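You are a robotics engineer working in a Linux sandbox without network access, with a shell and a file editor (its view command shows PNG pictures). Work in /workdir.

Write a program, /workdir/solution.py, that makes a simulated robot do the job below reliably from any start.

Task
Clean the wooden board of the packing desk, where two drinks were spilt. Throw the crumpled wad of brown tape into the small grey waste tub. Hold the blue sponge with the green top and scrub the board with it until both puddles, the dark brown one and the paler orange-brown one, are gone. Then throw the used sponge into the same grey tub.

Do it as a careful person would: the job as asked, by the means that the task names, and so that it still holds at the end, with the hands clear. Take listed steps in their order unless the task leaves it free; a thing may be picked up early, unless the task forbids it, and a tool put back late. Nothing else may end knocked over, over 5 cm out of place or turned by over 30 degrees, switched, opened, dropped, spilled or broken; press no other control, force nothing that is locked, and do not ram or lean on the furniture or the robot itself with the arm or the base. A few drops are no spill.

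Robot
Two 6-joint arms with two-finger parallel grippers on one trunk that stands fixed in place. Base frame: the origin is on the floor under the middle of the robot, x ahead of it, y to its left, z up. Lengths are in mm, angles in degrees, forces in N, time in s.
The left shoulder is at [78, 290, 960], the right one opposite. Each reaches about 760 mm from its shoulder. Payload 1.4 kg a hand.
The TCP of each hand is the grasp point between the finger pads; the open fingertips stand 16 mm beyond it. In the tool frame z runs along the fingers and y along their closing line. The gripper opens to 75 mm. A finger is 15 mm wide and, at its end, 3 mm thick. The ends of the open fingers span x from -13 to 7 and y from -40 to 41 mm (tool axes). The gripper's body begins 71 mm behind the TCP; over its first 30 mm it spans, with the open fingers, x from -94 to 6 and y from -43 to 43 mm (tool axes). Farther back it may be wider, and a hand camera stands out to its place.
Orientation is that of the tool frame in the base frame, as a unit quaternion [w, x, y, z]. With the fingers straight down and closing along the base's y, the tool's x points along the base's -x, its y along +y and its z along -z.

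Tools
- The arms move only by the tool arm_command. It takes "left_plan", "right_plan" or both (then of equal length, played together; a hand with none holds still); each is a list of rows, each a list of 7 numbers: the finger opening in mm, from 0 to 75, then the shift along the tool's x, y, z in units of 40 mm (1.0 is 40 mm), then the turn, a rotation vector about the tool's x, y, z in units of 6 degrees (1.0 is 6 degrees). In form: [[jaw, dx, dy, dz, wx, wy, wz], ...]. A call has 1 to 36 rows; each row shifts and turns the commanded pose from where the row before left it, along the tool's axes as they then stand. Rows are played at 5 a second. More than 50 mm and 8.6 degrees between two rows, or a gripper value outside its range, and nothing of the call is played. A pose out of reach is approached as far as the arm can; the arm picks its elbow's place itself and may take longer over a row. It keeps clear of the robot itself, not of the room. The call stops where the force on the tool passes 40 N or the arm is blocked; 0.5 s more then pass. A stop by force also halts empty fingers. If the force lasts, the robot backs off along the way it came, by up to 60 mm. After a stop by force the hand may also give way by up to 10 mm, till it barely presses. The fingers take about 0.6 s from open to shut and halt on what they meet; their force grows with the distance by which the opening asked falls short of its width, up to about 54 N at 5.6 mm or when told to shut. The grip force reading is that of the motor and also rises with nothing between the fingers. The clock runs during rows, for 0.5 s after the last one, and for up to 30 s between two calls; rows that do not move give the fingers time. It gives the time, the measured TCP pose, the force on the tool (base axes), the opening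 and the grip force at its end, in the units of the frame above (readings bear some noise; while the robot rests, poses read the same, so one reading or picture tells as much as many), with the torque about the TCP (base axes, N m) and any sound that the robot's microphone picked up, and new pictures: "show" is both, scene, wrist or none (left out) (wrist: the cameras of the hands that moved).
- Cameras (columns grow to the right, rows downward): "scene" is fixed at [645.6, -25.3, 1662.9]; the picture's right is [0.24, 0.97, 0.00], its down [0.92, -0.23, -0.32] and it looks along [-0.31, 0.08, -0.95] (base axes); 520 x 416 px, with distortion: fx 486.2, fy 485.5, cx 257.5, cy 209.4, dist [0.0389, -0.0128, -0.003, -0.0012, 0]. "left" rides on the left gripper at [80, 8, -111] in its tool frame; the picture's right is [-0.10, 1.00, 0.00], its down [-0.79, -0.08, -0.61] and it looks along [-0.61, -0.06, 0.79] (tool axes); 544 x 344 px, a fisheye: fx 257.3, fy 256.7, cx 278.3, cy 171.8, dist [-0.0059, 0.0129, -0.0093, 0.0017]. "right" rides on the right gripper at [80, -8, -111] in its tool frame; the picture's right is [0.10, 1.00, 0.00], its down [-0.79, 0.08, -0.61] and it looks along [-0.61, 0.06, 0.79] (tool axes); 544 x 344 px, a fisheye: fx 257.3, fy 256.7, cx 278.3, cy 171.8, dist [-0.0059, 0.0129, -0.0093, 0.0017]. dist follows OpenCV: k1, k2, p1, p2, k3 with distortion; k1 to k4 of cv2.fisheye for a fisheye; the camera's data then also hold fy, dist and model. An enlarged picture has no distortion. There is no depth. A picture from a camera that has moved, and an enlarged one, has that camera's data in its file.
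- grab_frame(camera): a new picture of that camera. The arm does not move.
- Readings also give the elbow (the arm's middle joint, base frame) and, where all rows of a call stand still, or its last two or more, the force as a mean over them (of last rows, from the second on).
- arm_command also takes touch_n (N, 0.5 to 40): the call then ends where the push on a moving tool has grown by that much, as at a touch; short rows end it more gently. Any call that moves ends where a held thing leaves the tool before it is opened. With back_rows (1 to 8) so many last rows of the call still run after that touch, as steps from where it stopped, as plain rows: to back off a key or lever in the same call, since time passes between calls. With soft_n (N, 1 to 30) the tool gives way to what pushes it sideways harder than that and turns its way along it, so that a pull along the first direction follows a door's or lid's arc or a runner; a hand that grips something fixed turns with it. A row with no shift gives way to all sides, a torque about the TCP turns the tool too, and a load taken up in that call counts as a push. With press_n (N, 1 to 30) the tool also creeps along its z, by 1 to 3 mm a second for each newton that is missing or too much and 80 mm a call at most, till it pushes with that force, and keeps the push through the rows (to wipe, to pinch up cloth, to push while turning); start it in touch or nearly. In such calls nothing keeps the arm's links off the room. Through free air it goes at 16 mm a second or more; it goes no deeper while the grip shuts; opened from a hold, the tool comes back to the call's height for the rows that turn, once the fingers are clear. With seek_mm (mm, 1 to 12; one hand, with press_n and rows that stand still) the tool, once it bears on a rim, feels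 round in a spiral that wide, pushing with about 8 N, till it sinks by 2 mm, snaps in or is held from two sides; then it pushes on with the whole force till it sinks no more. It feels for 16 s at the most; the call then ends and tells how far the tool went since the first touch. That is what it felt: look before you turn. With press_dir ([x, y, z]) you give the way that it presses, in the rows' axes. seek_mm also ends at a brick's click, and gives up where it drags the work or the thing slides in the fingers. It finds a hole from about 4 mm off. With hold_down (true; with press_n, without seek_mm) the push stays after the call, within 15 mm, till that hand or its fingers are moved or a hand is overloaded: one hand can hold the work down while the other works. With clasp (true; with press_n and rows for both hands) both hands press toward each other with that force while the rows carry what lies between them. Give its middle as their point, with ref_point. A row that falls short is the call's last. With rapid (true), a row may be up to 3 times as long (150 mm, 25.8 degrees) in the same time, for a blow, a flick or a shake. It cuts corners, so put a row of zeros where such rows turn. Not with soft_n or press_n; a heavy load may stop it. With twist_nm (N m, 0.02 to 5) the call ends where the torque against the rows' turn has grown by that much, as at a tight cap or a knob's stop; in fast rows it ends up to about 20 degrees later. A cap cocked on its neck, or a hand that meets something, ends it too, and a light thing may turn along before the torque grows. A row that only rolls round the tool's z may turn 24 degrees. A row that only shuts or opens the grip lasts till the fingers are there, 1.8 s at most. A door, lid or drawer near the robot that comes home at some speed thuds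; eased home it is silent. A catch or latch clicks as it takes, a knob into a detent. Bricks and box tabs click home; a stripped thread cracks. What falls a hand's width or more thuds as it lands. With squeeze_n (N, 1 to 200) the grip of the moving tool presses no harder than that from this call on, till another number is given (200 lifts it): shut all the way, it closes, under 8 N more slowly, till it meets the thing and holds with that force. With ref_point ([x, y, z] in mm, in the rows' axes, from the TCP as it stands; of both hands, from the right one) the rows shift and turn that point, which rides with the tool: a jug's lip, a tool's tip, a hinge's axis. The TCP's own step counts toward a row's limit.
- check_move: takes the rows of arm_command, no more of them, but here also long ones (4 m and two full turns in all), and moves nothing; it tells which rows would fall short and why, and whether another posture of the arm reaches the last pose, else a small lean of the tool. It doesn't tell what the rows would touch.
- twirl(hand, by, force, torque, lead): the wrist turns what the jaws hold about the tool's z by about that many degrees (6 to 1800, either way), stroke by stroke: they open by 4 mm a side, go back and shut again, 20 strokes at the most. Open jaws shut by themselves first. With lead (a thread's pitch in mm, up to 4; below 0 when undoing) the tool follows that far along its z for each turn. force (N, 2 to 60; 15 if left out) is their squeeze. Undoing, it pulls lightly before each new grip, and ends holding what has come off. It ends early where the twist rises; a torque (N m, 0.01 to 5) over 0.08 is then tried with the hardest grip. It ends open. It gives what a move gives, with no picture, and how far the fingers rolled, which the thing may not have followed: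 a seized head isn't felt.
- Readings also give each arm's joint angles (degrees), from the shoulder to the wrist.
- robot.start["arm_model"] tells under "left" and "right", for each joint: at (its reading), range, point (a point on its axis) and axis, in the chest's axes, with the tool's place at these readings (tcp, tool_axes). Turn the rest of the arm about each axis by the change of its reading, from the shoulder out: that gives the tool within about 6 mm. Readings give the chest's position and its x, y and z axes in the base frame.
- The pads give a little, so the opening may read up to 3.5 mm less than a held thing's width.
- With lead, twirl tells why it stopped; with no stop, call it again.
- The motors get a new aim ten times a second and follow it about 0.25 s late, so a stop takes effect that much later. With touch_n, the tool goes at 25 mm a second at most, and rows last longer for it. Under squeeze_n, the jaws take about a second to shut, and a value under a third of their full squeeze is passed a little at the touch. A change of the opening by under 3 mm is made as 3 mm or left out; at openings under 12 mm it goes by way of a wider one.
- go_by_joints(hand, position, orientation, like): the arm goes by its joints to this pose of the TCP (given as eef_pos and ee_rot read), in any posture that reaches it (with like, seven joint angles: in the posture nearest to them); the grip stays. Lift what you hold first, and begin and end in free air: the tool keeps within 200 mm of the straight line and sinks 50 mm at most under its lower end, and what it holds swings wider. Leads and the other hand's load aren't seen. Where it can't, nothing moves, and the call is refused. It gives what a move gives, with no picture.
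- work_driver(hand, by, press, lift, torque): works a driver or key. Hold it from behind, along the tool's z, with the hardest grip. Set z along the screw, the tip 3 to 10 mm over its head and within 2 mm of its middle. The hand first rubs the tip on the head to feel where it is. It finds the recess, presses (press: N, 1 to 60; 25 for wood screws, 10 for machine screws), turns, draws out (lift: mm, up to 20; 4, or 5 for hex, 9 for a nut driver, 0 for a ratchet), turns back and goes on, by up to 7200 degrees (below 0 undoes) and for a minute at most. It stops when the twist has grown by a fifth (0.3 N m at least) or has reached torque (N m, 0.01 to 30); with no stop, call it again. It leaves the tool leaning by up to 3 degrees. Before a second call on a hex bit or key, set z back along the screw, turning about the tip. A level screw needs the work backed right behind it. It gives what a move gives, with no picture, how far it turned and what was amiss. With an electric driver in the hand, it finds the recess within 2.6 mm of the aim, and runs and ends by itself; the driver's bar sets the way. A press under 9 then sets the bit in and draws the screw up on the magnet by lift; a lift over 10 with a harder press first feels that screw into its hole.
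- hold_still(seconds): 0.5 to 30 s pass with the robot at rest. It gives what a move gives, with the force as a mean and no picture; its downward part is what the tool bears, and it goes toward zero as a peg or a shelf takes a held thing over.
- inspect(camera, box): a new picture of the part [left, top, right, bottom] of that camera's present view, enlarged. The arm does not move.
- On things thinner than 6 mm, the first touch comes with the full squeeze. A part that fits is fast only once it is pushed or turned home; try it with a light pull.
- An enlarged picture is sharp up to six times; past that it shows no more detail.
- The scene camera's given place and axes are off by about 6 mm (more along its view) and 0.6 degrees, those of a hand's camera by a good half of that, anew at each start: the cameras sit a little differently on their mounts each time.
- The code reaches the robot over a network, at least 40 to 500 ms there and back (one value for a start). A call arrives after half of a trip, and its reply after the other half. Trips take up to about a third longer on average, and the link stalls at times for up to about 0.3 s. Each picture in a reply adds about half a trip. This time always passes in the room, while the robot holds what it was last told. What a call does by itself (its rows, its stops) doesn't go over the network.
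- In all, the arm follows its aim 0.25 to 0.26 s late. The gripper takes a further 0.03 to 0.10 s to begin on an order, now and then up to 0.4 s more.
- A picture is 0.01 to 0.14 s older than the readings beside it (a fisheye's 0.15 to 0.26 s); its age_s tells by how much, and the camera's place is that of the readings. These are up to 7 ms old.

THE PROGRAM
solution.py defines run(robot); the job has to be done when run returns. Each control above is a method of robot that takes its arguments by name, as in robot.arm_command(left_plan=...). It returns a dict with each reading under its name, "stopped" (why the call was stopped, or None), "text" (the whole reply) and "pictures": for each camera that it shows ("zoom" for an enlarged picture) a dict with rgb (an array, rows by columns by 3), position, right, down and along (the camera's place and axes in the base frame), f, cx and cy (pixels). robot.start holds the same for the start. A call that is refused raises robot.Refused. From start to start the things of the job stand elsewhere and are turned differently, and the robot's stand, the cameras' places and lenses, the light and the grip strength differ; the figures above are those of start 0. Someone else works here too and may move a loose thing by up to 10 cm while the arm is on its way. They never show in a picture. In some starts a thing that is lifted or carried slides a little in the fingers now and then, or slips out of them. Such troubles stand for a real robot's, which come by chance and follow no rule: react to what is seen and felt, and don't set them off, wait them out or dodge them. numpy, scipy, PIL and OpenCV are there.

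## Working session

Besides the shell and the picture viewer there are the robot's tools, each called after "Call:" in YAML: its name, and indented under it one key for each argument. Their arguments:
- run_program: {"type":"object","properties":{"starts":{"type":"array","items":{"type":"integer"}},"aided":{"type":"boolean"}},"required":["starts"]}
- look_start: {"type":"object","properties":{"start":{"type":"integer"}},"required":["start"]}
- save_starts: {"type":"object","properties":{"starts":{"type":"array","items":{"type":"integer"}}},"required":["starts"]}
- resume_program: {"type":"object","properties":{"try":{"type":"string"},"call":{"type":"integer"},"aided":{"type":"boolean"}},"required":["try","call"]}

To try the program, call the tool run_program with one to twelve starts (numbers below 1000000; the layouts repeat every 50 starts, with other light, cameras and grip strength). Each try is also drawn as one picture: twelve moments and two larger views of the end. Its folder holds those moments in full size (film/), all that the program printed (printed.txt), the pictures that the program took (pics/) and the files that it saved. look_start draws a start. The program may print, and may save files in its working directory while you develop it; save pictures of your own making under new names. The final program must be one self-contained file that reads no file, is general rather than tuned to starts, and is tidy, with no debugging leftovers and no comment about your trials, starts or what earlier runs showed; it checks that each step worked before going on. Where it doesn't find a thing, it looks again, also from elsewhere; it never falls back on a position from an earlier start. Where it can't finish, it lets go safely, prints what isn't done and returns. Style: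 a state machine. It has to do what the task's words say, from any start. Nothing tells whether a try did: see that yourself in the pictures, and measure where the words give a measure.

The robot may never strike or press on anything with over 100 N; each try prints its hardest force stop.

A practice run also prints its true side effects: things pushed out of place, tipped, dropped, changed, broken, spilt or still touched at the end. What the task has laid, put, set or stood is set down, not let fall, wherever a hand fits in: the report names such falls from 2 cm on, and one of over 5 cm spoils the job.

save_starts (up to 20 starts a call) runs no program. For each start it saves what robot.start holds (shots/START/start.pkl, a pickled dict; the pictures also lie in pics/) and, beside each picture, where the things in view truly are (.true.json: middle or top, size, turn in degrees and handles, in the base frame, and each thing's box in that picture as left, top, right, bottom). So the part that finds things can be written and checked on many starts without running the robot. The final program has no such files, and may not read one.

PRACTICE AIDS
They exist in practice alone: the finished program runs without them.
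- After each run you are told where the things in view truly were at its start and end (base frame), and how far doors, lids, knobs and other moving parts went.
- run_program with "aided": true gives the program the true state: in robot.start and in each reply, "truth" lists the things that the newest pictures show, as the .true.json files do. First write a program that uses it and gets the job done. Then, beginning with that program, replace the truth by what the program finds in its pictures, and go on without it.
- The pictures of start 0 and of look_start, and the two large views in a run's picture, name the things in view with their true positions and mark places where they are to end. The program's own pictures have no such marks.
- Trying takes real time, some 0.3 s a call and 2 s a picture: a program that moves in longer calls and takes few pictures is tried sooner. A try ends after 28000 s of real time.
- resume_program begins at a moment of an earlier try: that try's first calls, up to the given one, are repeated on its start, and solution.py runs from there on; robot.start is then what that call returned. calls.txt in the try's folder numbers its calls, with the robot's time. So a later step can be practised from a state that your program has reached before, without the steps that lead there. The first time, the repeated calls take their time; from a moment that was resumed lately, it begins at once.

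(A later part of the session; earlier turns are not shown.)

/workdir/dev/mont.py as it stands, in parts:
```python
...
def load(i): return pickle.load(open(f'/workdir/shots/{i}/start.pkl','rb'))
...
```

View /workdir/view/a.png

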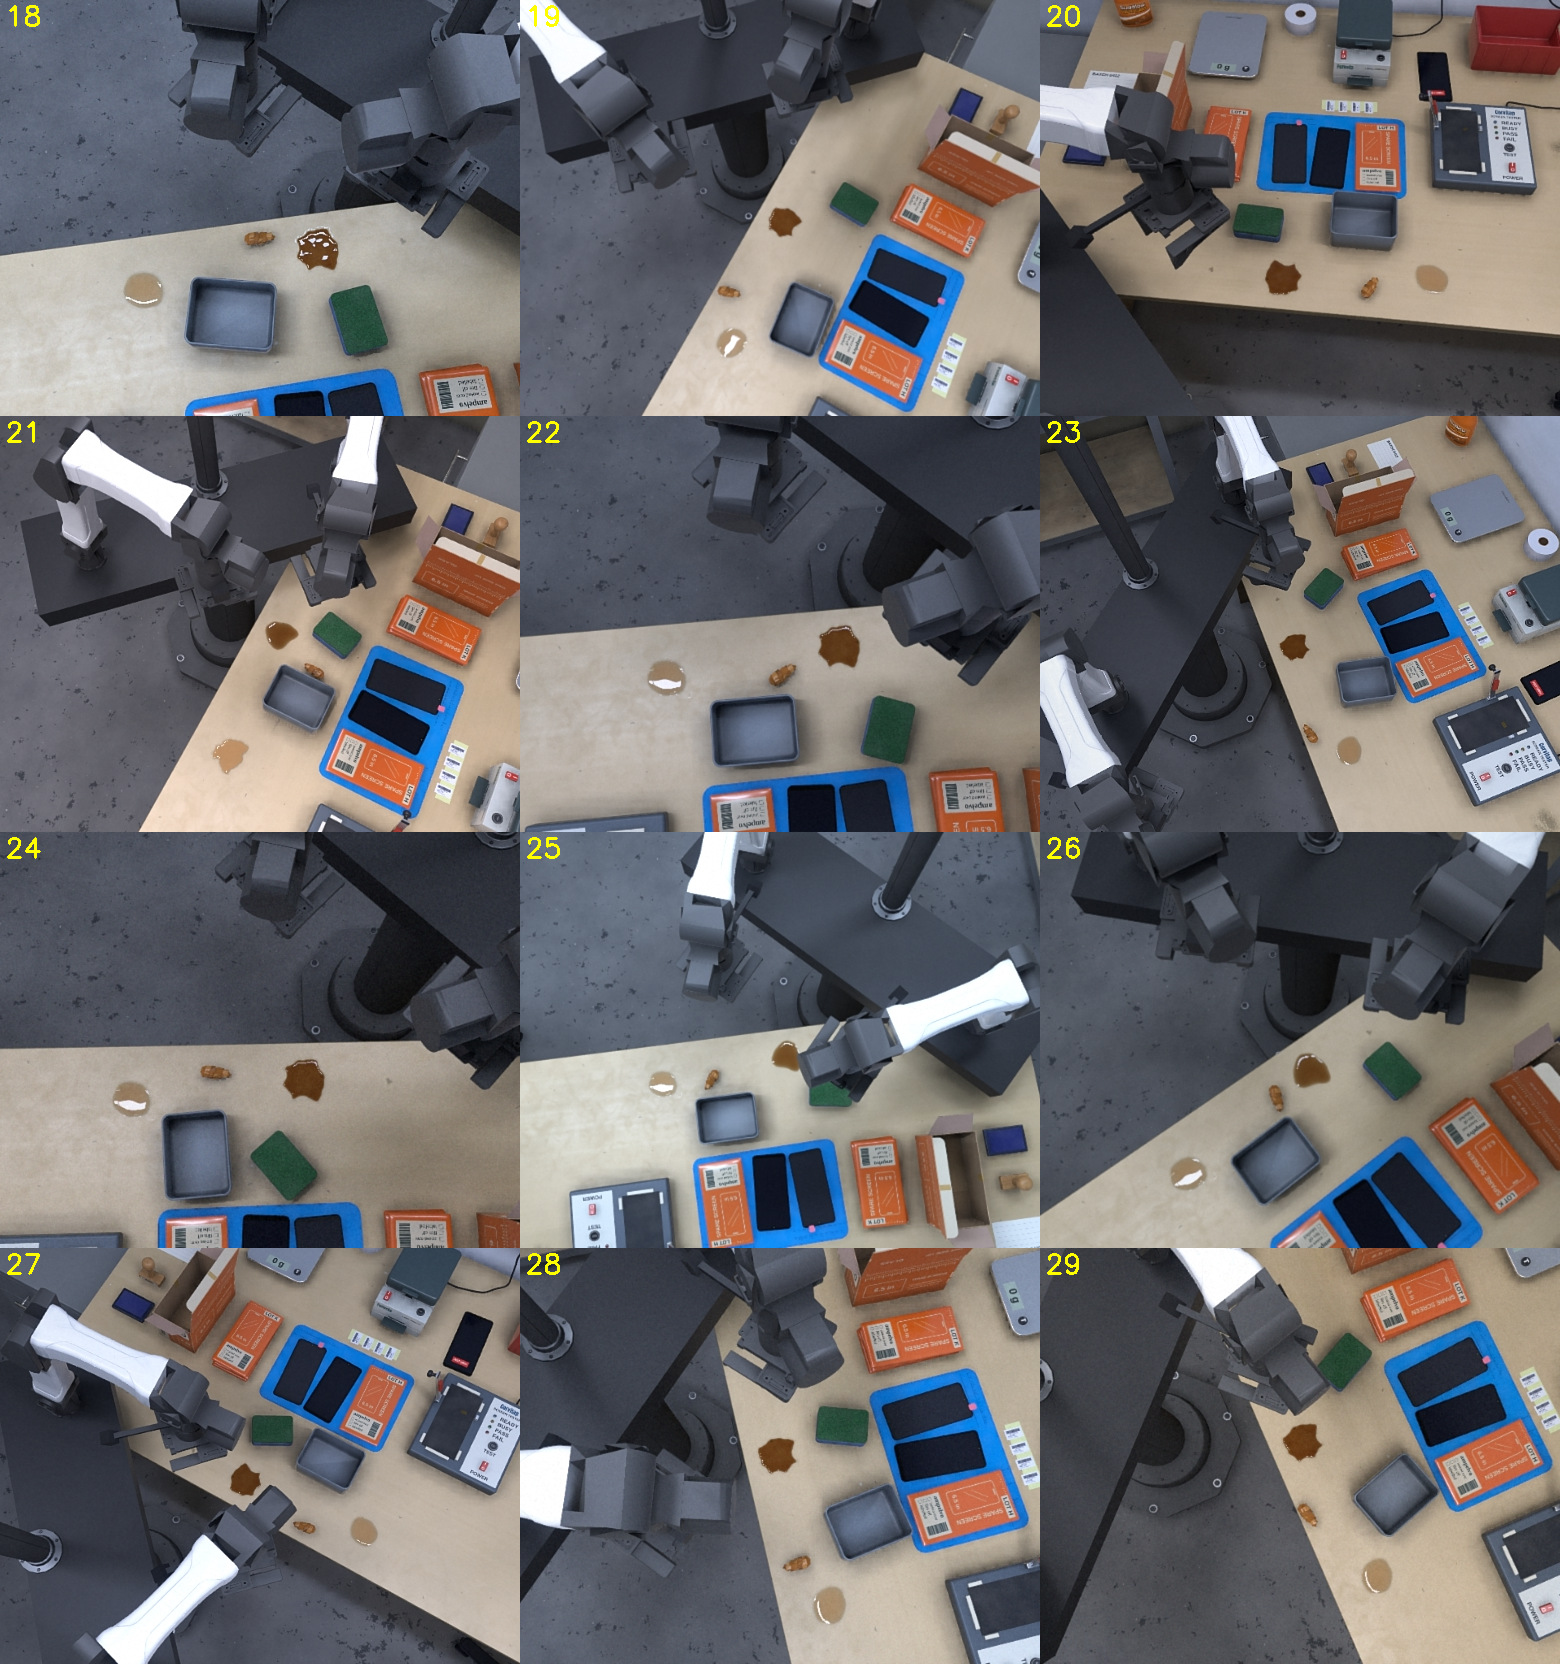

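```bash
cd /workdir; python3 - <<'E'
import json,pickle,numpy as np
for i in range(40):
    s=pickle.load(open(f'shots/{i}/start.pkl','rb'))
    T={}
    for c in ['scene','left','right']:
        for t in json.load(open(f'shots/{i}/pics/000_{c}.true.json'))['things']: T[t['name']]=t
    w=T.get('tape wad');tb=T.get('desk waste tub');sp=T.get('sponge');m=T.get('silicone work mat')
    o=f'{i} '
    if w: o+=f"wad {w['centre']} {w.get('size')} {w.get('yaw')} "
    if tb: o+=f"tub {tb['centre']} {tb['yaw']} "
    if sp:
        if 'corners' in sp:
            c=np.array(sp['corners']); e=c[1]-c[0]
            o+=f"sp {sp['centre']} {round(np.degrees(np.arctan2(e[1],e[0])))} {np.linalg.norm(e[:2]):.0f} {np.linalg.norm((c[2]-c[1])[:2]):.0f} {sp['top_z']}"
        else: o+=str(sp)
    if m: o+=f" mat {m['centre'][:2]} {m['yaw']}"
    o+=f" cam {s['pictures']['scene']['position'].round()} {s['pictures']['scene']['f']:.0f} R {np.round(s['right_eef_pos'])} L {np.round(s['left_eef_pos'])} ch {s['chest position'][2]}"
    print(o.replace('.0,',',').replace('.0]',']').replace('. ',' '))
E
```

```text
0 wad [454, -75, 760] [50, 26, 20] 140.0 tub [542, -17, 780] -50.0 sp [402, 207, 766] 161 90 60 782.0 mat [668, 216] -44.0 cam [ 646  -25 1663.] 486 R [ 299 -142 1001.] L [ 301  143 1002.] ch 959.9
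1 wad [428, -73, 760] [50, 26, 20] -166.0 tub [550, -21, 780] 51.0 sp [415, 148, 766] 174 60 89 782.0 cam [ 470   73 1682.] 520 R [ 310 -121 1002.] L [ 260   79 1002.] ch 960.1
2 wad [427, -9, 760] [50, 26, 20] 114.0 tub [546, 55, 780] -54.0 sp [467, 169, 766] 159 90 60 782.0 mat [633, 251] -44.0 cam [ 475   36 1680.] 468 R [ 257  -94 1001.] L [ 293  157 1002.] ch 960.0
3 wad [403, -13, 760] [50, 26, 20] 153.0 tub [547, 78, 780] -54.0 sp [436, 158, 766] -147 60 89 782.0 mat [633, 251] -44.0 cam [ 629    2 1646.] 459 R [ 261  -82 1002.] L [ 282  180 1002.] ch 960.1
4 wad [581, -93, 760] [50, 26, 20] -143.0 tub [658, 36, 780] 45.0 sp [535, 200, 766] 140 90 60 782.0 cam [ 551  -73 1697.] 448 R [ 293 -155 1001.] L [ 255   94 1002.] ch 960.0
5 wad [475, -103, 760] [50, 26, 20] -40.0 tub [570, -20, 780] -45.0 sp [404, 152, 766] -156 60 90 782.0 mat [633, 181] -44.0 cam [ 459 -126 1686.] 433 R [ 291 -161 1001.] L [ 303  141 1001.] ch 960.1
6 wad [554, -142, 760] [50, 26, 20] -9.0 tub [652, -3, 780] 46.0 sp [452, 213, 766] 141 59 89 782.0 cam [ 248 -330 1781.] 558 R [ 259 -470 1027.] L [ 306  130 1002.] ch 960.1
7 wad [419, -34, 760] [50, 26, 20] -156.0 tub [543, 45, 780] 132.0 sp [387, 218, 766] 140 60 89 782.0 mat [633, 251] -44.0 cam [ 487  -23 1782.] 431 R [ 277 -443  999.] L [ 300  148 1001.] ch 959.9
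8 wad [504, 59, 760] [50, 26, 20] -141.0 tub [622, 71, 780] 45.0 sp [456, 262, 766] 171 89 60 782.0 cam [ 545  202 1678.] 499 R [ 266  -58 1002.] L [ 298  150 1029.] ch 960.0
9 wad [587, -118, 760] [50, 26, 20] -159.0 tub [621, 27, 780] -52.0 sp [562, 154, 766] -173 60 90 782.0 cam [ 390 -247 1635.] 518 R [ 296 -153 1001.] L [ 307  129 1002.] ch 960.0
10 wad [471, -29, 760] [50, 26, 20] -146.0 tub [542, 55, 780] 51.0 sp [462, 187, 766] 178 60 90 782.0 mat [633, 251] -44.0 cam [ 416 -121 1784.] 558 R [ 274 -444  998.] L [ 279  182 1001.] ch 959.9
11 wad [512, -11, 760] [50, 26, 20] 101.0 tub [595, 90, 780] -55.0 sp [504, 210, 766] -169 60 90 782.0 cam [ 139 -226 1748.] 558 R [ 277 -440  998.] L [ 288  169 1002.] ch 959.9
12 wad [481, -75, 760] [50, 26, 20] -119.0 tub [623, 21, 780] -131.0 sp [447, 191, 766] -164 89 60 782.0 cam [ 470 -163 1791.] 558 R [ 265 -456  998.] L [ 297  151 1002.] ch 960.0
13 wad [463, -49, 760] [50, 26, 20] -165.0 tub [565, 59, 780] 129.0 sp [346, 208, 766] 135 90 60 782.0 cam [ 562   66 1690.] 458 R [ 304 -135 1001.] L [ 286  172 1031.] ch 960.1
14 wad [466, -29, 760] [50, 26, 20] 66.0 tub [622, 28, 780] 43.0 sp [481, 142, 766] -154 60 90 782.0 cam [ 446  -71 1694.] 473 R [ 310 -126 1002.] L [ 254  102 1032.] ch 959.9
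15 wad [500, -118, 760] [50, 26, 20] -80.0 tub [532, 18, 780] 129.0 sp [370, 162, 766] 154 90 60 782.0 cam [ 392  -53 1794.] 398 R [ 257 -471 1000.] L [ 264   75 1002.] ch 960.2
16 wad [476, 1, 760] [50, 26, 20] 20.0 tub [587, 36, 780] 45.0 sp [462, 161, 766] -169 60 89 782.0 cam [ 510  162 1659.] 551 R [ 263  -76 1001.] L [ 290  163 1001.] ch 960.2
17 wad [457, 33, 760] [50, 26, 20] -37.0 tub [584, 61, 780] -125.0 sp [357, 244, 766] -171 60 90 782.0 mat [633, 251] -44.0 cam [ 660   61 2046.] 558 R [ 265  -62 1002.] L [ 280  182 1001.] ch 959.9
18 wad [401, -70, 760] [50, 26, 20] 136.0 tub [530, -27, 780] 32.0 sp [418, 131, 766] 141 60 90 782.0 cam [ 610   75 1642.] 558 R [ 301 -142 1002.] L [ 261   76 1002.] ch 959.9
19 wad [549, -145, 760] [50, 26, 20] 61.0 tub [648, -12, 780] -130.0 sp [440, 181, 766] -140 90 60 782.0 cam [ 643  -51 1714.] 425 R [ 285 -175 1002.] L [ 253  100 1031.] ch 960.1
20 wad [544, -109, 760] [50, 26, 20] 15.0 tub [622, 0, 780] 45.0 sp [463, 136, 766] -138 59 90 782.0 cam [ 165 -336 1742.] 558 R [ 253 -470  998.] L [ 257   87 1002.] ch 960.0
21 wad [428, 96, 760] [50, 26, 20] -146.0 tub [485, 38, 780] 135.0 sp [368, 172, 766] -149 90 60 782.0 mat [597, 216] -44.0 cam [ 730 -124 1948.] 558 R [ 263  -75 1001.] L [ 304  134 1002.] ch 959.9
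22 wad [490, 10, 760] [50, 26, 20] 165.0 tub [587, 35, 780] 45.0 sp [451, 194, 766] -155 89 60 782.0 mat [668, 216] -44.0 cam [ 562   86 1669.] 558 R [ 308 -127 1002.] L [ 304  142 1001.] ch 960.0
23 wad [482, -171, 760] [50, 26, 20] 146.0 tub [555, -9, 780] 122.0 sp [363, 190, 766] 165 59 89 782.0 cam [ 578 -444 2062.] 558 R [ 254 -476 1000.] L [ 260   81 1001.] ch 960.0
24 wad [559, -62, 760] [50, 26, 20] 129.0 tub [673, 13, 780] -41.0 sp [591, 122, 766] 175 60 89 782.0 cam [ 635  102 1684.] 558 R [ 311 -123 1002.] L [ 295  157 1001.] ch 960.1
25 wad [507, -85, 760] [50, 26, 20] 8.0 tub [552, 0, 780] 45.0 sp [364, 147, 766] -144 60 89 782.0 mat [633, 181] -44.0 cam [ 520  110 2041.] 558 R [ 291 -161 1001.] L [ 306  127 1002.] ch 960.0
26 wad [456, 1, 760] [50, 26, 20] 26.0 tub [568, 21, 780] -133.0 sp [371, 205, 766] 140 60 89 782.0 cam [ 596   49 1685.] 496 R [ 252 -108 1032.] L [ 285  173 1030.] ch 959.9
27 wad [490, -87, 760] [50, 26, 20] 144.0 tub [587, 36, 780] 45.0 sp [485, 146, 766] 163 90 61 782.0 cam [ 331 -241 2002.] 558 R [ 303 -138 1001.] L [ 260   87 1002.] ch 960.0
28 wad [529, -103, 760] [50, 26, 20] -132.0 tub [596, 24, 780] 143.0 sp [469, 160, 766] -153 89 60 782.0 mat [668, 216] -44.0 cam [ 497 -122 1675.] 488 R [ 306 -135 1002.] L [ 310  122 1002.] ch 960.0
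29 wad [489, -40, 760] [50, 26, 20] -31.0 tub [622, 54, 780] -28.0 sp [445, 256, 766] 161 59 90 782.0 cam [ 458  -25 1814.] 558 R [ 277 -442 1000.] L [ 303  140 1002.] ch 960.0
30 wad [467, -98, 760] [50, 26, 20] -50.0 tub [593, -32, 780] 48.0 sp [380, 151, 766] 134 90 60 782.0 mat [668, 145] -44.0 cam [ 657  -15 1680.] 459 R [ 308 -130 1002.] L [ 306  131 1002.] ch 960.0
31 wad [628, -66, 760] [50, 26, 20] -99.0 tub [658, 35, 780] 45.0 sp [579, 138, 766] -138 59 89 782.0 cam [ 246 -143 1776.] 497 R [ 263 -459 1000.] L [ 306  128 1002.] ch 960.0
32 wad [467, 14, 760] [50, 26, 20] -120.0 tub [614, 50, 780] 142.0 sp [539, 174, 766] 156 90 60 782.0 cam [ 680   51 1648.] 475 R [ 265  -62 1002.] L [ 252  107 1032.] ch 960.2
33 wad [436, -98, 760] [50, 26, 20] -164.0 tub [544, 8, 780] 150.0 sp [381, 162, 766] 140 90 60 782.0 cam [ 574  222 1644.] 499 R [ 304 -136 1001.] L [ 254   93 1001.] ch 960.1
34 wad [540, -159, 760] [50, 26, 20] 45.0 tub [587, -35, 780] 45.0 sp [473, 87, 766] 171 90 60 782.0 cam [ 440 -158 1673.] 485 R [ 292 -161 1002.] L [ 264   71 1004.] ch 960.0
35 wad [485, 6, 760] [50, 26, 20] 20.0 tub [552, 71, 780] 45.0 sp [404, 246, 766] -154 60 90 782.0 mat [633, 251] -44.0 cam [ 439 -315 1742.] 558 R [ 280 -434 1000.] L [ 303  144 1002.] ch 960.1
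36 wad [560, -61, 760] [50, 26, 20] 96.0 tub [673, 23, 780] 50.0 sp [526, 151, 766] 145 60 90 782.0 cam [ 324 -271 1655.] 554 R [ 255  -95 1002.] L [ 296  152 1002.] ch 960.2
37 wad [535, -111, 760] [50, 26, 20] -68.0 tub [598, -15, 780] 126.0 sp [429, 172, 766] -159 60 90 782.0 cam [ 505   36 1712.] 552 R [ 300 -139 1002.] L [ 307  128 1002.] ch 960.0
38 wad [469, -96, 760] [50, 26, 20] 53.0 tub [552, 0, 780] 45.0 sp [453, 108, 766] -152 60 89 782.0 mat [633, 181] -44.0 cam [ 501  -41 1682.] 435 R [ 305 -136 1001.] L [ 306  123 1001.] ch 960.1
39 wad [463, -42, 760] [50, 26, 20] 100.0 tub [577, -8, 780] 48.0 sp [414, 156, 766] 158 59 90 782.0 mat [633, 180] -44.0 cam [ 446  -49 1704.] 431 R [ 259  -86 1002.] L [ 298  148 1002.] ch 959.9
```

```bash
cd /workdir; cat > dev/geo.py <<'E'
import numpy as np, cv2, pickle, json
def load(i): return pickle.load(open(f'/workdir/shots/{i}/start.pkl','rb'))
def truth(i):
    T={}
    for c in ['scene','left','right']:
        for t in json.load(open(f'/workdir/shots/{i}/pics/000_{c}.true.json'))['things']: T[t['name']]=t
    return T
def project(p,P):
    d=np.asarray(P,float)-p['position']
    x,y,z=d@np.asarray(p['right']),d@np.asarray(p['down']),d@np.asarray(p['along'])
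    k=p.get('dist')
    if p.get('model')=='fisheye':
        r=np.hypot(x,y)+1e-9; t=np.arctan2(r,z); t2=t*t
        s=t*(1+t2*(k[0]+t2*(k[1]+t2*(k[2]+t2*k[3]))))/r
        u,v=x*s,y*s
    else:
        z=np.maximum(z,1e-6);u,v=x/z,y/z
        if k is not None:
            r2=u*u+v*v; s=1+r2*(k[0]+r2*(k[1]+r2*k[4]))
            u,v=u*s+2*k[2]*u*v+k[3]*(r2+2*u*u),v*s+k[2]*(r2+2*v*v)+2*k[3]*u*v
    return p['cx']+p['f']*u,p['cy']+p.get('fy',p['f'])*v
def top(p,z=750,x0=200,x1=850,y0=-350,y1=400,res=1.5):
    X,Y=np.meshgrid(np.arange(x1,x0,-res),np.arange(y1,y0,-res),indexing='ij')
    u,v=project(p,np.dstack([X,Y,np.full(X.shape,z)]))
    return cv2.remap(p['rgb'],u.astype('f4'),v.astype('f4'),cv2.INTER_CUBIC)
E
python3 - <<'E'
import sys; sys.path.insert(0,'dev')
from geo import *
from PIL import Image
ims=[]
for i in [0,4,6,8,9,19,24,31,34,36,21,23]:
    im=top(load(i)['pictures']['scene'])
    for r in (500,600,700):
        cv2.circle(im,(int((400+300)/1.5),int((850-60)/1.5)),int(r/1.5),(255,0,0),1)
        cv2.circle(im,(int((400-300)/1.5),int((850-60)/1.5)),int(r/1.5),(0,255,255),1)
    cv2.putText(im,str(i),(5,25),0,0.9,(255,255,0),2); ims.append(im)
Image.fromarray(np.vstack([np.hstack(ims[k:k+3]) for k in range(0,len(ims),3)])).save('view/a.png')
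E
```

```text
(no output)
```

View /workdir/view/a.png

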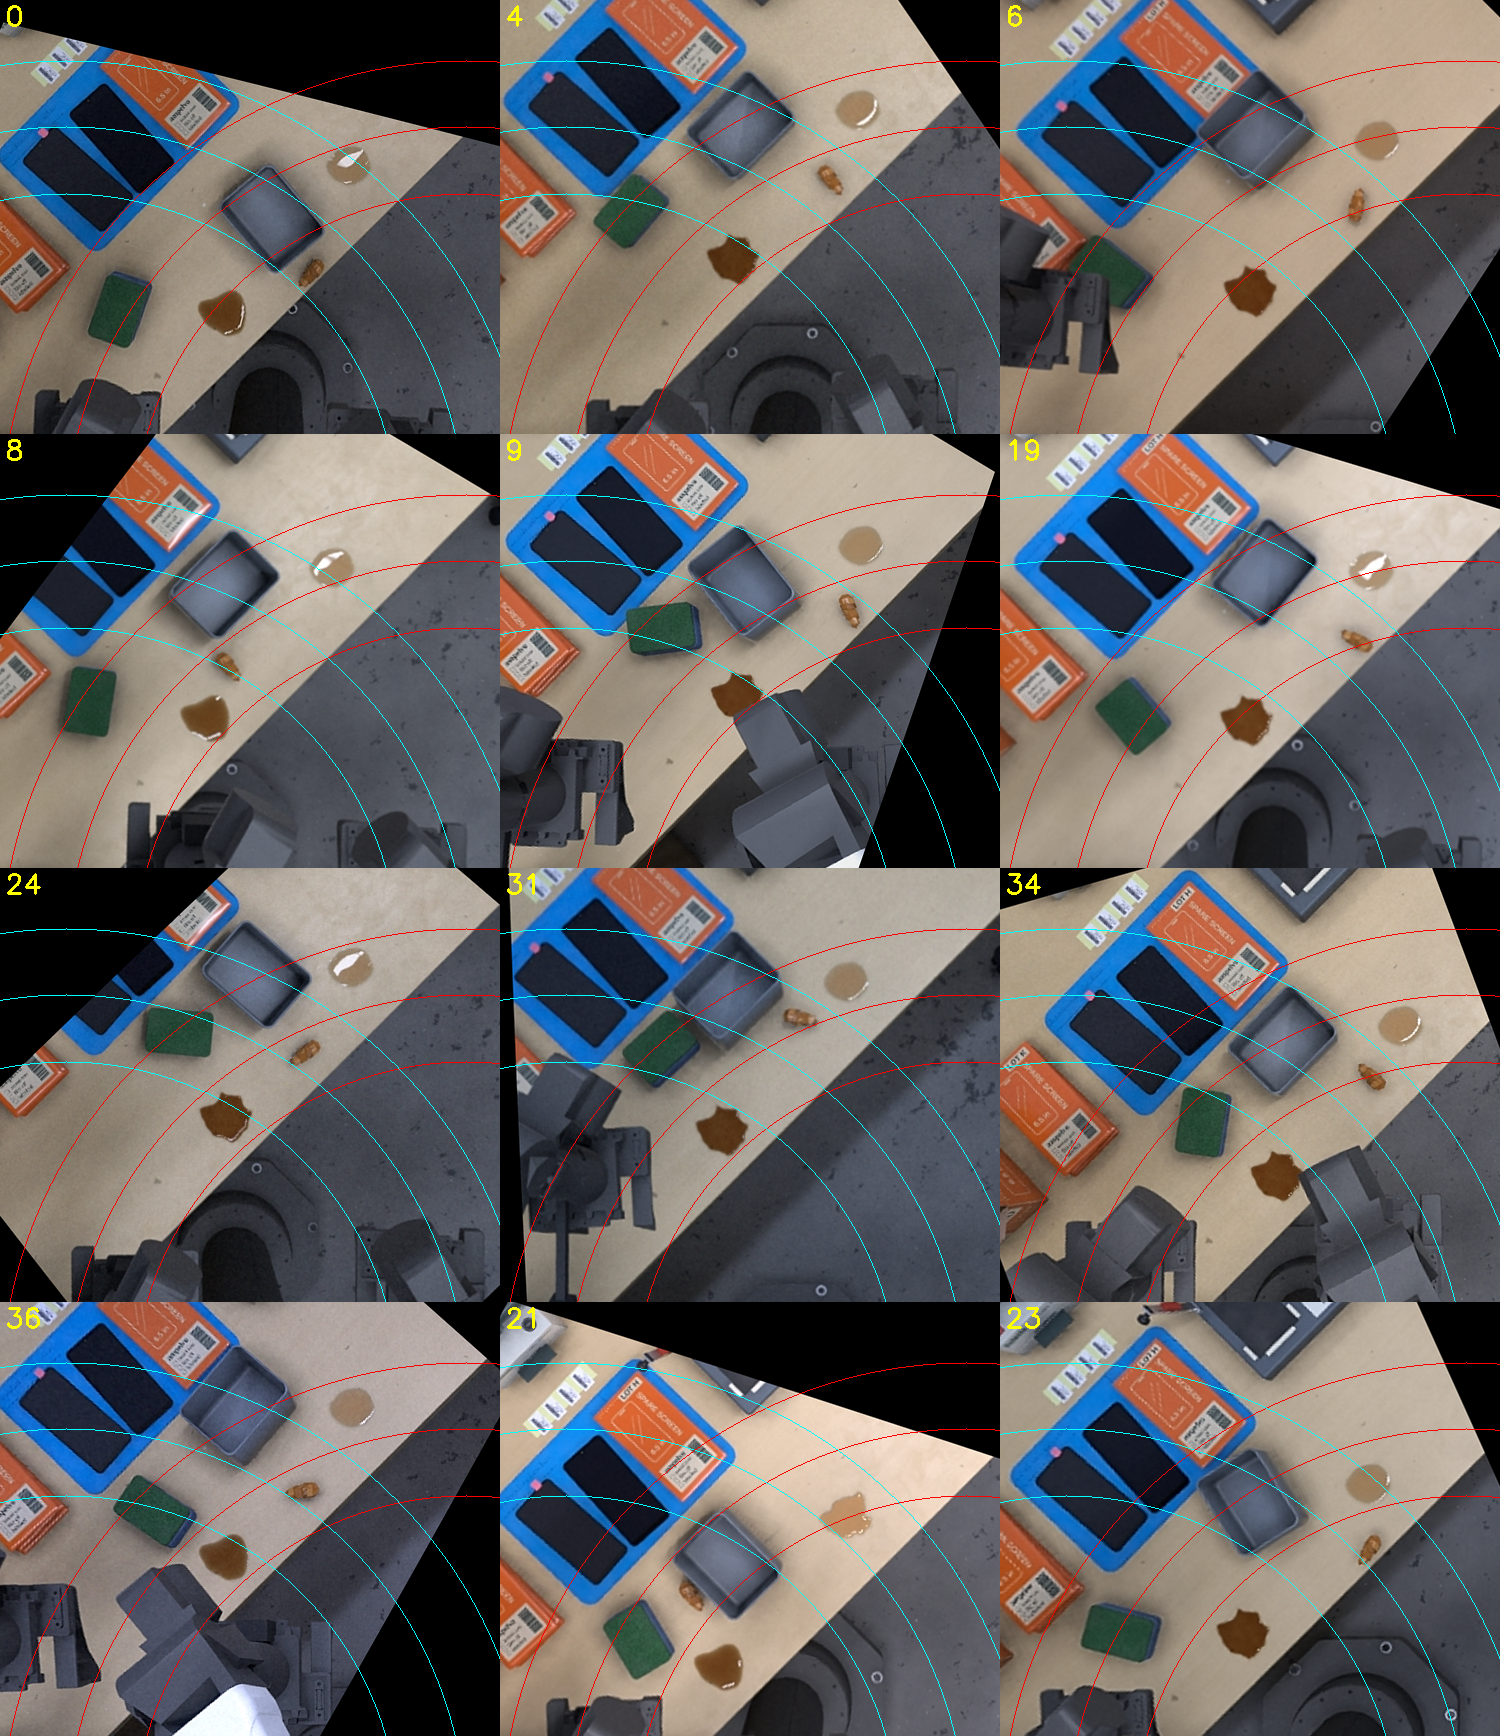

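```bash
cd /workdir; cat > dev/kin.py <<'E'
import numpy as np
from scipy.spatial.transform import Rotation as Rot
from geo import *
class Kin:
    def __init__(s,start,hand):
        m=start['arm_model'][hand]; k=[0,1,3,4,5,6]
        C=np.array(start['chest axes']).T; c=np.array(start['chest position'])
        s.q0=np.radians(m['at'])[k]; s.lim=np.radians(m['range'])[k]
        s.pt=np.array(m['point'])[k]@C.T+c; s.ax=np.array(m['axis'])[k]@C.T
        s.ax/=np.linalg.norm(s.ax,axis=1)[:,None]
        s.p0=C@np.array(m['tcp'])+c; s.R0=C@np.array(m['tool_axes']).T
    def fk(s,q):
        R=np.eye(3);t=np.zeros(3);A=[];P=[]
        for a,p,d in zip(s.ax,s.pt,q-s.q0):
            A.append(R@a);P.append(R@p+t)
            r=Rot.from_rotvec(a*d).as_matrix()
            t=t+R@(p-r@p);R=R@r
        return R@s.p0+t,R@s.R0,np.array(A),np.array(P)
    def ik(s,p,R,q=None):
        q=s.q0.copy() if q is None else q.copy()
        for it in range(60):
            pp,RR,A,P=s.fk(q)
            e=np.r_[p-pp,200*Rot.from_matrix(R@RR.T).as_rotvec()]
            if np.linalg.norm(e)<0.3: break
            J=np.vstack([np.cross(A,pp-P).T,200*A.T])
            d=np.linalg.solve(J.T@J+100*np.eye(6),J.T@e)
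            q=np.clip(q+d*min(1,0.4/np.abs(d).max()),s.lim[:,0],s.lim[:,1])
        return q,np.linalg.norm(e)
def pose(head,tilt):
    D=np.diag([-1.,1,-1])
    return Rot.from_euler('z',head,degrees=True).as_matrix()@Rot.from_euler('y',-tilt,degrees=True).as_matrix()@D
E
cd dev; python3 - <<'E'
from kin import *
s=load(0);K=Kin(s,'right')
print(np.round(K.fk(K.q0)[1],3))
for z in (775,850,900):
  for tilt in (0,10,20,30,35,40,45,55):
    o=[]
    for rel in (0,30,60,90):
        best=None;q=None
        for r in range(400,800,10):
            p=np.array([60+r*np.cos(.4),-300+r*np.sin(.4),z])
            q,e=K.ik(p,pose(np.degrees(.4)+rel,tilt),q)
            if e<1 and np.degrees(q[2])<165: best=(r,np.degrees(q).round().astype(int).tolist())
        o.append(best)
    print(z,tilt,o[0],[b and b[0] for b in o])
E
```

```text
[[-1.    -0.013 -0.013]
 [-0.013  1.     0.   ]
 [ 0.013  0.    -1.   ]]
775 0 (490, [23, 84, 14, 82, 90, 0]) [490, 490, 510, 530]
775 10 (530, [23, 79, 23, 68, 90, 0]) [530, 530, 530, 530]
775 20 (570, [23, 76, 29, 55, 90, 0]) [570, 570, 550, 530]
775 30 (610, [23, 76, 32, 42, 90, 0]) [610, 600, 570, 520]
775 35 (630, [23, 76, 33, 36, 90, 0]) [630, 620, 580, 520]
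775 40 (650, [23, 78, 32, 30, 90, 0]) [650, 640, 590, 520]
775 45 (670, [23, 80, 30, 25, 90, 0]) [670, 650, 600, 510]
775 55 (700, [23, 81, 34, 10, 90, 0]) [700, 680, 610, 490]
850 0 (470, [23, 67, 31, 82, 90, 0]) [470, 480, 490, 510]
850 10 (510, [23, 65, 33, 72, 90, 0]) [510, 510, 510, 510]
850 20 (560, [23, 72, 20, 68, 90, 0]) [560, 550, 540, 510]
850 30 (600, [23, 69, 29, 52, 90, 0]) [600, 590, 560, 510]
850 35 (620, [23, 69, 31, 45, 90, 0]) [620, 610, 570, 500]
850 40 (640, [23, 69, 33, 38, 90, 0]) [640, 630, 580, 500]
850 45 (660, [23, 70, 33, 32, 90, 0]) [660, 640, 590, 490]
850 55 (700, [23, 76, 28, 21, 90, 0]) [700, 680, 610, 470]
900 0 (450, [23, 58, 36, 86, 90, 0]) [450, 450, 470, 490]
900 10 (500, [23, 66, 21, 84, 90, 0]) [500, 500, 500, 490]
900 20 (540, [23, 62, 29, 69, 90, 0]) [540, 540, 520, 490]
900 30 (590, [23, 70, 16, 64, 90, 0]) [590, 570, 540, 480]
900 35 (610, [23, 66, 25, 54, 90, 0]) [610, 590, 550, 480]
900 40 (630, [23, 66, 28, 46, 90, 0]) [630, 610, 560, 470]
900 45 (650, [23, 66, 30, 39, 90, 0]) [650, 630, 570, 460]
900 55 (690, [23, 69, 30, 26, 90, 0]) [690, 670, 590, 420]
```

```bash
cd /workdir; cat > dev/lib0.py <<'E'
import numpy as np, cv2, os, pickle
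from scipy.spatial.transform import Rotation as Rot
np.set_printoptions(precision=1,suppress=True,linewidth=200)
def pose(head,tilt):
    D=np.diag([-1.,1,-1])
    return Rot.from_euler('z',head,degrees=True).as_matrix()@Rot.from_euler('y',-tilt,degrees=True).as_matrix()@D
class Arm:
    def __init__(s,robot,hand):
        s.r=robot;s.h=hand;s.last=robot.start;s.p,s.R=s.meas();s.jaw=75 if s.last[hand+'_grip_width']>73 else 0
    def meas(s):
        w,x,y,z=s.last[s.h+'_ee_rot']
        return np.array(s.last[s.h+'_eef_pos']),Rot.from_quat([x,y,z,w]).as_matrix()
    def rows(s,way,step=30,turn=6):
        rows=[];p,R=s.p,s.R
        for p1,R1 in way:
            p1=np.array(p1,float);R1=R if R1 is None else R1
            rv=Rot.from_matrix(R.T@R1).as_rotvec()
            n=max(1,int(np.ceil(max(np.linalg.norm(p1-p)/step,np.degrees(np.linalg.norm(rv))/turn))))
            d=(p1-p)/n
            for k in range(n):
                rows.append([s.jaw,*(R.T@d/40),*(np.degrees(rv)/n/6)])
                R=R@Rot.from_rotvec(rv/n).as_matrix()
            p=p1
        s.p,s.R=p,R
        return [[float(v) for v in r] for r in rows]
    def go(s,way,step=30,tag='',**kw):
        rows=s.rows(way,step)
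        for k in range(0,len(rows),36):
            s.last=s.r.arm_command(**{s.h+'_plan':rows[k:k+36]},**kw)
        s.rep(tag)
        return s.last
    def rep(s,tag):
        p,R=s.meas();L=s.last
        print(tag,s.h,'t',L['time_s'],'cmd',s.p,'err',p-s.p,np.degrees(Rot.from_matrix(R@s.R.T).as_rotvec()),'F',L[s.h+'_force'],'w',L[s.h+'_grip_width'],L[s.h+'_grip_force'],'stop',L['stopped'])
E
cat dev/lib0.py > solution.py; cat >> solution.py <<'E'
def run(robot):
    print(os.getcwd(), [a for a in dir(robot) if not a.startswith('_')])
    R=Arm(robot,'right');L=Arm(robot,'left')
    for k in range(3): R.go([(R.p,None)],tag='still')
    R.go([(R.p+[100,0,0],None)],tag='fwd')
    print(R.last['text'])
    R.go([(R.p,None)],tag='still')
    R.go([(R.p,None)],tag='still')
    for k in range(4): R.go([(R.p+[0,0,-5],None)],tag='down5')
    for k in range(4): R.go([(R.p+[0,0,5],None)],tag='up5')
    for k in range(4): R.go([(R.p+[0,5,0],None)],tag='y5')
    for k in range(4): R.go([(R.p+[-5,0,0],None)],tag='x-5')
    R.go([([600,-150,900],pose(15,40))],tag='far',show='both')
    print(R.last['text'])
    L.go([([430,130,930],pose(-70,40))],tag='look',show='both')
    robot.inspect(camera='left',box=[140,0,420,180])
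    R.go([([600,-150,820],pose(15,40))],tag='far',show='both')
    print(robot.check_move(right_plan=[[75,0,0,5,0,0,0]])['text'])
    z=robot.inspect(camera='left',box=[140,0,420,180])
    print({a:(b if a!='rgb' else b.shape) for a,b in z['pictures']['zoom'].items()})
    z=robot.inspect(camera='scene',box=[130,280,260,400])
    print({a:(b if a!='rgb' else b.shape) for a,b in z['pictures']['zoom'].items()})
    print(z['text'])
    print(z.keys())
E
```

```text
(no output)
```

Call:
run_program:
  starts: [0]
  aided: true

```text
start 0: the program ran to its end; ended at 27 s after 29 calls; force stops 0; side effects: none; picture: runs/003_start0/film.png
truly, at the start (base frame, mm): tape wad middle [454.0, -75.0, 760.0], turned 140.0 degrees; desk waste tub middle [542.0, -17.0, 780.0], turned -50.0 degrees; sponge middle [402.0, 207.0, 766.0]; near dust flap of the y-series carton middle [312.0, 419.0, 867.0], turned to 142.0 degrees (shut 0.0, open 150.0); y-series carton tuck flap middle [436.0, 452.0, 957.0], turned to 18.0 degrees (shut 4.0, open 90.0); y-series carton lid middle [437.0, 451.0, 904.0], turned to 100.0 degrees (shut 0.0, open 175.0); lot k pouch middle [493.0, 385.0, 772.0]; lot k pouch middle [492.0, 384.0, 763.0]; lot k pouch middle [490.0, 382.0, 754.0]; protective film middle [597.0, 278.0, 756.0], its own corners [[516.0, 239.0, 756.0], [568.0, 194.0, 756.0], [672.0, 313.0, 756.0], [619.0, 358.0, 756.0]], 100% lying open; filmed phone screen middle [594.0, 276.0, 754.0], turned -41.0 degrees; tuck-top y-series carton middle [396.0, 495.0, 801.0], turned -47.0 degrees; bare phone screen middle [655.0, 210.0, 754.0], turned -48.0 degrees; silicone work mat middle [668.0, 216.0, 751.0], turned -44.0 degrees
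truly, at the end (base frame, mm): tape wad middle [454.0, -75.0, 760.0], turned 140.0 degrees; desk waste tub middle [542.0, -17.0, 780.0], turned -50.0 degrees; sponge middle [402.0, 207.0, 766.0]; protective film middle [597.0, 278.0, 756.0], its own corners [[516.0, 239.0, 756.0], [568.0, 194.0, 756.0], [672.0, 313.0, 756.0], [619.0, 358.0, 756.0]], 100% lying open; filmed phone screen middle [594.0, 276.0, 754.0], turned -41.0 degrees; bare phone screen middle [655.0, 210.0, 754.0], turned -48.0 degrees; lot k pouch middle [493.0, 385.0, 772.0]; lot k pouch middle [492.0, 384.0, 763.0]; lot k pouch middle [490.0, 382.0, 754.0]; silicone work mat middle [668.0, 216.0, 751.0], turned -44.0 degrees; near dust flap of the y-series carton middle [312.0, 419.0, 867.0], turned to 142.0 degrees (shut 0.0, open 150.0); y-series carton lid middle [437.0, 451.0, 904.0], turned to 100.0 degrees (shut 0.0, open 175.0); y-series carton tuck flap middle [436.0, 452.0, 957.0], turned to 18.0 degrees (shut 4.0, open 90.0); lot h pouch middle [735.0, 144.0, 756.0]; tester switch middle [912.0, -72.0, 789.0], turned to -12.0 degrees (shut -12.0, open 12.0); screen tester middle [919.0, 15.0, 774.0], turned -45.0 degrees
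truly, parts that move: near dust flap of the y-series carton turns from 0 (shut) to 150 (open) degrees: 142 at the start, 142 to 142 on the way, 142 at the end; y-series carton tuck flap turns from 4 (shut) to 90 (open) degrees: 18 at the start, 18 to 18 on the way, 18 at the end; y-series carton lid turns from 0 (shut) to 175 (open) degrees: 100 at the start, 100 to 100 on the way, 100 at the end; tester switch turns from -12 (shut) to 12 (open) degrees: -12 at the start, -12 to -12 on the way, -12 at the end; contact bar turns from 0 (shut) to 110 (open) degrees: 110 at the start, 110 to 110 on the way, 110 at the end
] err [-24.3  -2.8  -2.1] [ 0.3 -0.6  0.3] F [-4.6, -3.7, -2.0] w 75.0 0.1 stop None
x-5 right t 16.4 cmd [ 394.1 -121.8 1001.1] err [-21.9  -1.5  -4.1] [ 0.2 -0.2  0.3] F [6.0, 2.8, 2.3] w 75.0 0.1 stop None
x-5 right t 17.4 cmd [ 389.1 -121.8 1001.1] err [-21.   -1.   -4.9] [0.  0.1 0.3] F [5.7, 2.9, 1.8] w 75.0 0.1 stop None
x-5 right t 18.2 cmd [ 384.1 -121.8 1001.1] err [-22.   -0.7  -4.1] [0.  0.1 0.2] F [5.3, 3.0, 2.0] w 75.0 0.1 stop None
x-5 right t 19.0 cmd [ 379.1 -121.8 1001.1] err [-21.3  -0.8  -3.8] [0.  0.1 0.2] F [6.6, 2.8, 1.9] w 75.0 0.1 stop None
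far right t 21.5 cmd [ 600. -150.  900.] err [-22.8   0.5   3.4] [ 0.2 -0.2 -0.1] F [-4.0, -0.6, 0.8] w 75.0 0.1 stop None
time_s: 21.5
left_eef_pos: [300.9, 143.3, 1002.3]
left_ee_rot: [0.004, 0.001, 1.0, -0.007]
left_force: [-0.5, -0.2, -0.3]
left_moment: [0.0, 0.0, -0.01]
left_grip_width: 75.0
left_grip_force: 0.0
left_joint angles: [28.5, 11.1, 0.0, 87.2, 80.9, 89.5, 28.4]
left_elbow: [122.0, 266.1, 1218.9]
right_eef_pos: [577.2, -149.5, 903.4]
right_ee_rot: [0.341, -0.121, 0.931, 0.046]
right_force: [-4.0, -0.6, 0.8]
right_moment: [0.0, 0.08, -0.11]
right_grip_width: 75.0
right_grip_force: 0.1
right_joint angles: [16.4, 35.1, 0.0, 82.5, 22.1, 90.9, 1.3]
right_elbow: [224.9, -250.9, 1176.0]
right joints allow a turn about the tool's z of: [120.0, -120.0]
chest position: [0.0, 0.1, 959.9]
chest axes: [[1.0, 0.0, 0.0], [0.0, 1.0, 0.0], [0.0, 0.0, 1.0]]
look left t 25.0 cmd [430. 130. 930.] err [-2.3  0.1  1.9] [0.4 0.1 0.3] F [-4.3, 0.6, -1.7] w 75.0 0.1 stop None
far right t 26.5 cmd [ 600. -150.  820.] err [-20.3   1.6   7.3] [ 0.3 -0.6 -0.1] F [1.3, 0.1, 2.3] w 75.0 0.0 stop None
right hand would fall short: row 1 (row 1: the arm is stretched; short by 22.0 mm and 0.0 degrees; no clear posture reaches the last pose from here; it does with the tool turned by [8.0, -29.0, 0.0] degrees about the base axes)
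{'position': array([389.2, 257.4, 965.8]), 'right': array([1. , 0.3, 0.1]), 'down': array([ 0. , -0.2,  1. ]), 'along': array([ 0.3, -0.9, -0.2]), 'f': 368.9, 'cx': 267.5, 'cy': 433.0, 'age_s': 0.192, 'rgb': (544, 544, 3)}
{'position': array([ 645.6,  -25.3, 1662.9]), 'right': array([0.2, 1. , 0. ]), 'down': array([ 0.9, -0.2, -0.3]), 'along': array([-0.3,  0.1, -0.9]), 'f': 1693.1, 'cx': 476.6, 'cy': -246.1, 'age_s': 0.018, 'rgb': (417, 520, 3)}
3.48 times; it has an f, cx and cy of its own
dict_keys(['stopped', 'text', '3.48 times; it has an f, cx and cy of its own', 'truth', 'pictures'])
```

```bash
cd /workdir; ls runs/003_start0 runs/003_start0/*/; head -42 runs/003_start0/printed.txt | grep -v '^left_\|^chest'; head -8 runs/003_start0/calls.txt
```

```text
runs/003_start0:
calls.txt
film
film.png
pics
printed.txt
solution.py

runs/003_start0/film/:
00_0s.png
01_6s.png
02_6s.png
03_11s.png
04_16s.png
05_16s.png
06_21s.png
07_21s.png
08_25s.png
09_27s.png
10_27s.png
11_27s.png

runs/003_start0/pics/:
000_left.json
000_left.png
000_right.json
000_right.png
000_scene.json
000_scene.png
026_right.json
026_right.png
026_scene.json
026_scene.png
027_left.json
027_left.png
027_scene.json
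027_scene.png
028_zoom.json
028_zoom.png
029_right.json
029_right.png
029_scene.json
029_scene.png
031_zoom.json
031_zoom.png
032_zoom.json
032_zoom.png
/workdir/runs/003_start0 ['Refused', 'start']
still right t 0.9 cmd [ 299.1 -141.8 1001.1] err [ 0.  -0.2  0. ] [0. 0. 0.] F [-0.4, -0.3, 0.5] w 75.0 0.1 stop None
still right t 1.7 cmd [ 299.1 -141.8 1001.1] err [ 0.  -0.2  0. ] [0. 0. 0.] F [-0.7, 0.4, -0.3] w 75.0 0.1 stop None
still right t 2.5 cmd [ 299.1 -141.8 1001.1] err [ 0.  -0.2  0. ] [0. 0. 0.] F [0.2, -0.9, 0.0] w 75.0 0.1 stop None
fwd right t 3.9 cmd [ 399.1 -141.8 1001.1] err [-26.4   0.2   0.3] [ 0.1 -0.2 -0.2] F [-4.4, -1.5, -3.3] w 75.0 0.1 stop None
time_s: 3.9
right_eef_pos: [372.7, -141.6, 1001.4]
right_ee_rot: [-0.004, -0.004, 1.0, 0.001]
right_force: [-4.4, -1.5, -3.3]
right_moment: [0.02, -0.02, -0.05]
right_grip_width: 75.0
right_grip_force: 0.1
right_joint angles: [23.9, 28.2, 0.0, 64.4, 87.8, 89.7, 23.4]
right_elbow: [192.1, -240.9, 1192.9]
right hand out of reach, approached as far as the arm can: row 4 (row 4: joint 4 at its end (1 is at the shoulder); short by 23.0 mm and 0.0 degrees)
right joints allow a turn about the tool's z of: [90.0, -150.0]
still right t 4.8 cmd [ 399.1 -141.8 1001.1] err [-26.3   0.2   0.3] [ 0.1 -0.2 -0.2] F [-4.8, -2.3, -1.5] w 75.0 0.1 stop None
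still right t 5.6 cmd [ 399.1 -141.8 1001.1] err [-26.3   0.2   0.3] [ 0.1 -0.2 -0.2] F [-4.7, -1.0, -3.5] w 75.0 0.0 stop None
down5 right t 6.4 cmd [ 399.1 -141.8  996.1] err [-24.    0.1   3.6] [ 0.3 -0.5 -0.1] F [1.5, 1.2, 2.0] w 75.0 0.0 stop None
down5 right t 7.2 cmd [ 399.1 -141.8  991.1] err [-23.9   0.3   2.9] [ 0.2 -0.3 -0.1] F [1.3, 1.1, 1.7] w 75.0 0.0 stop None
down5 right t 8.1 cmd [ 399.1 -141.8  986.1] err [-23.7   0.2   2.2] [ 0.1 -0.2 -0.1] F [0.3, 0.6, 2.3] w 75.0 0.0 stop None
down5 right t 8.9 cmd [ 399.1 -141.8  981.1] err [-23.2   0.6   2.6] [ 0.2 -0.2 -0.1] F [-0.3, 1.3, 0.9] w 75.0 0.0 stop None
up5 right t 9.7 cmd [ 399.1 -141.8  986.1] err [-24.8   0.6  -1.7] [-0.   0.  -0.1] F [-3.6, -1.2, -2.4] w 75.0 0.0 stop None
up5 right t 10.6 cmd [ 399.1 -141.8  991.1] err [-23.9   0.2  -1.3] [ 0.1 -0.2 -0.1] F [-2.3, -0.2, -0.9] w 75.0 0.1 stop None
up5 right t 11.4 cmd [ 399.1 -141.8  996.1] err [-23.8   0.1  -1.1] [ 0.2 -0.3 -0.1] F [-4.3, -1.8, -2.0] w 75.0 0.1 stop None
up5 right t 12.2 cmd [ 399.1 -141.8 1001.1] err [-24.2   0.   -1.2] [ 0.2 -0.2 -0.1] F [-6.3, -1.8, -3.9] w 75.0 0.1 stop None
y5 right t 13.1 cmd [ 399.1 -136.8 1001.1] err [-22.8  -2.3  -0.4] [ 0.3 -0.5 -0.1] F [-4.8, -2.5, -2.3] w 75.0 0.0 stop None
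y5 right t 13.9 cmd [ 399.1 -131.8 1001.1] err [-23.8  -2.2  -1.2] [ 0.2 -0.5  0.1] F [-0.8, -0.7, 0.7] w 75.0 0.0 stop None
y5 right t 14.7 cmd [ 399.1 -126.8 1001.1] err [-25.   -2.9  -1.5] [ 0.2 -0.3  0.3] F [-4.5, -3.2, -3.3] w 75.0 0.0 stop None
y5 right t 15.5 cmd [ 399.1 -121.8 1001.1] err [-24.3  -2.8  -2.1] [ 0.3 -0.6  0.3] F [-4.6, -3.7, -2.0] w 75.0 0.1 stop None
x-5 right t 16.4 cmd [ 394.1 -121.8 1001.1] err [-21.9  -1.5  -4.1] [ 0.2 -0.2  0.3] F [6.0, 2.8, 2.3] w 75.0 0.1 stop None
x-5 right t 17.4 cmd [ 389.1 -121.8 1001.1] err [-21.   -1.   -4.9] [0.  0.1 0.3] F [5.7, 2.9, 1.8] w 75.0 0.1 stop None
1 0.9 s arm_command
2 1.7 s arm_command
3 2.5 s arm_command
4 3.9 s arm_command
5 4.8 s arm_command
6 5.6 s arm_command
7 6.4 s arm_command
8 7.2 s arm_command
```

```bash
cd /workdir; cat > dev/m.py <<'E'
import sys,numpy as np,cv2,os
from PIL import Image
out=sys.argv[1]; n=int(sys.argv[2]); fs=sys.argv[3:]
ims=[np.array(Image.open(f).convert('RGB')) for f in fs]
H=max(i.shape[0] for i in ims);W=max(i.shape[1] for i in ims)
o=[]
for f,i in zip(fs,ims):
    c=np.zeros((H,W,3),'u1');c[:i.shape[0],:i.shape[1]]=i
    cv2.putText(c,os.path.basename(f)[:-4],(5,18),0,0.55,(255,255,0),1,cv2.LINE_AA);o.append(c)
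while len(o)%n:o.append(o[0]*0)
Image.fromarray(np.vstack([np.hstack(o[k:k+n]) for k in range(0,len(o),n)])).save(out)
E
cd runs/003_start0/pics; python3 /workdir/dev/m.py /workdir/view/a.png 3 026_right.png 027_scene.png 028_zoom.png 029_right.png 029_scene.png 031_zoom.png
```

```text
(no output)
```

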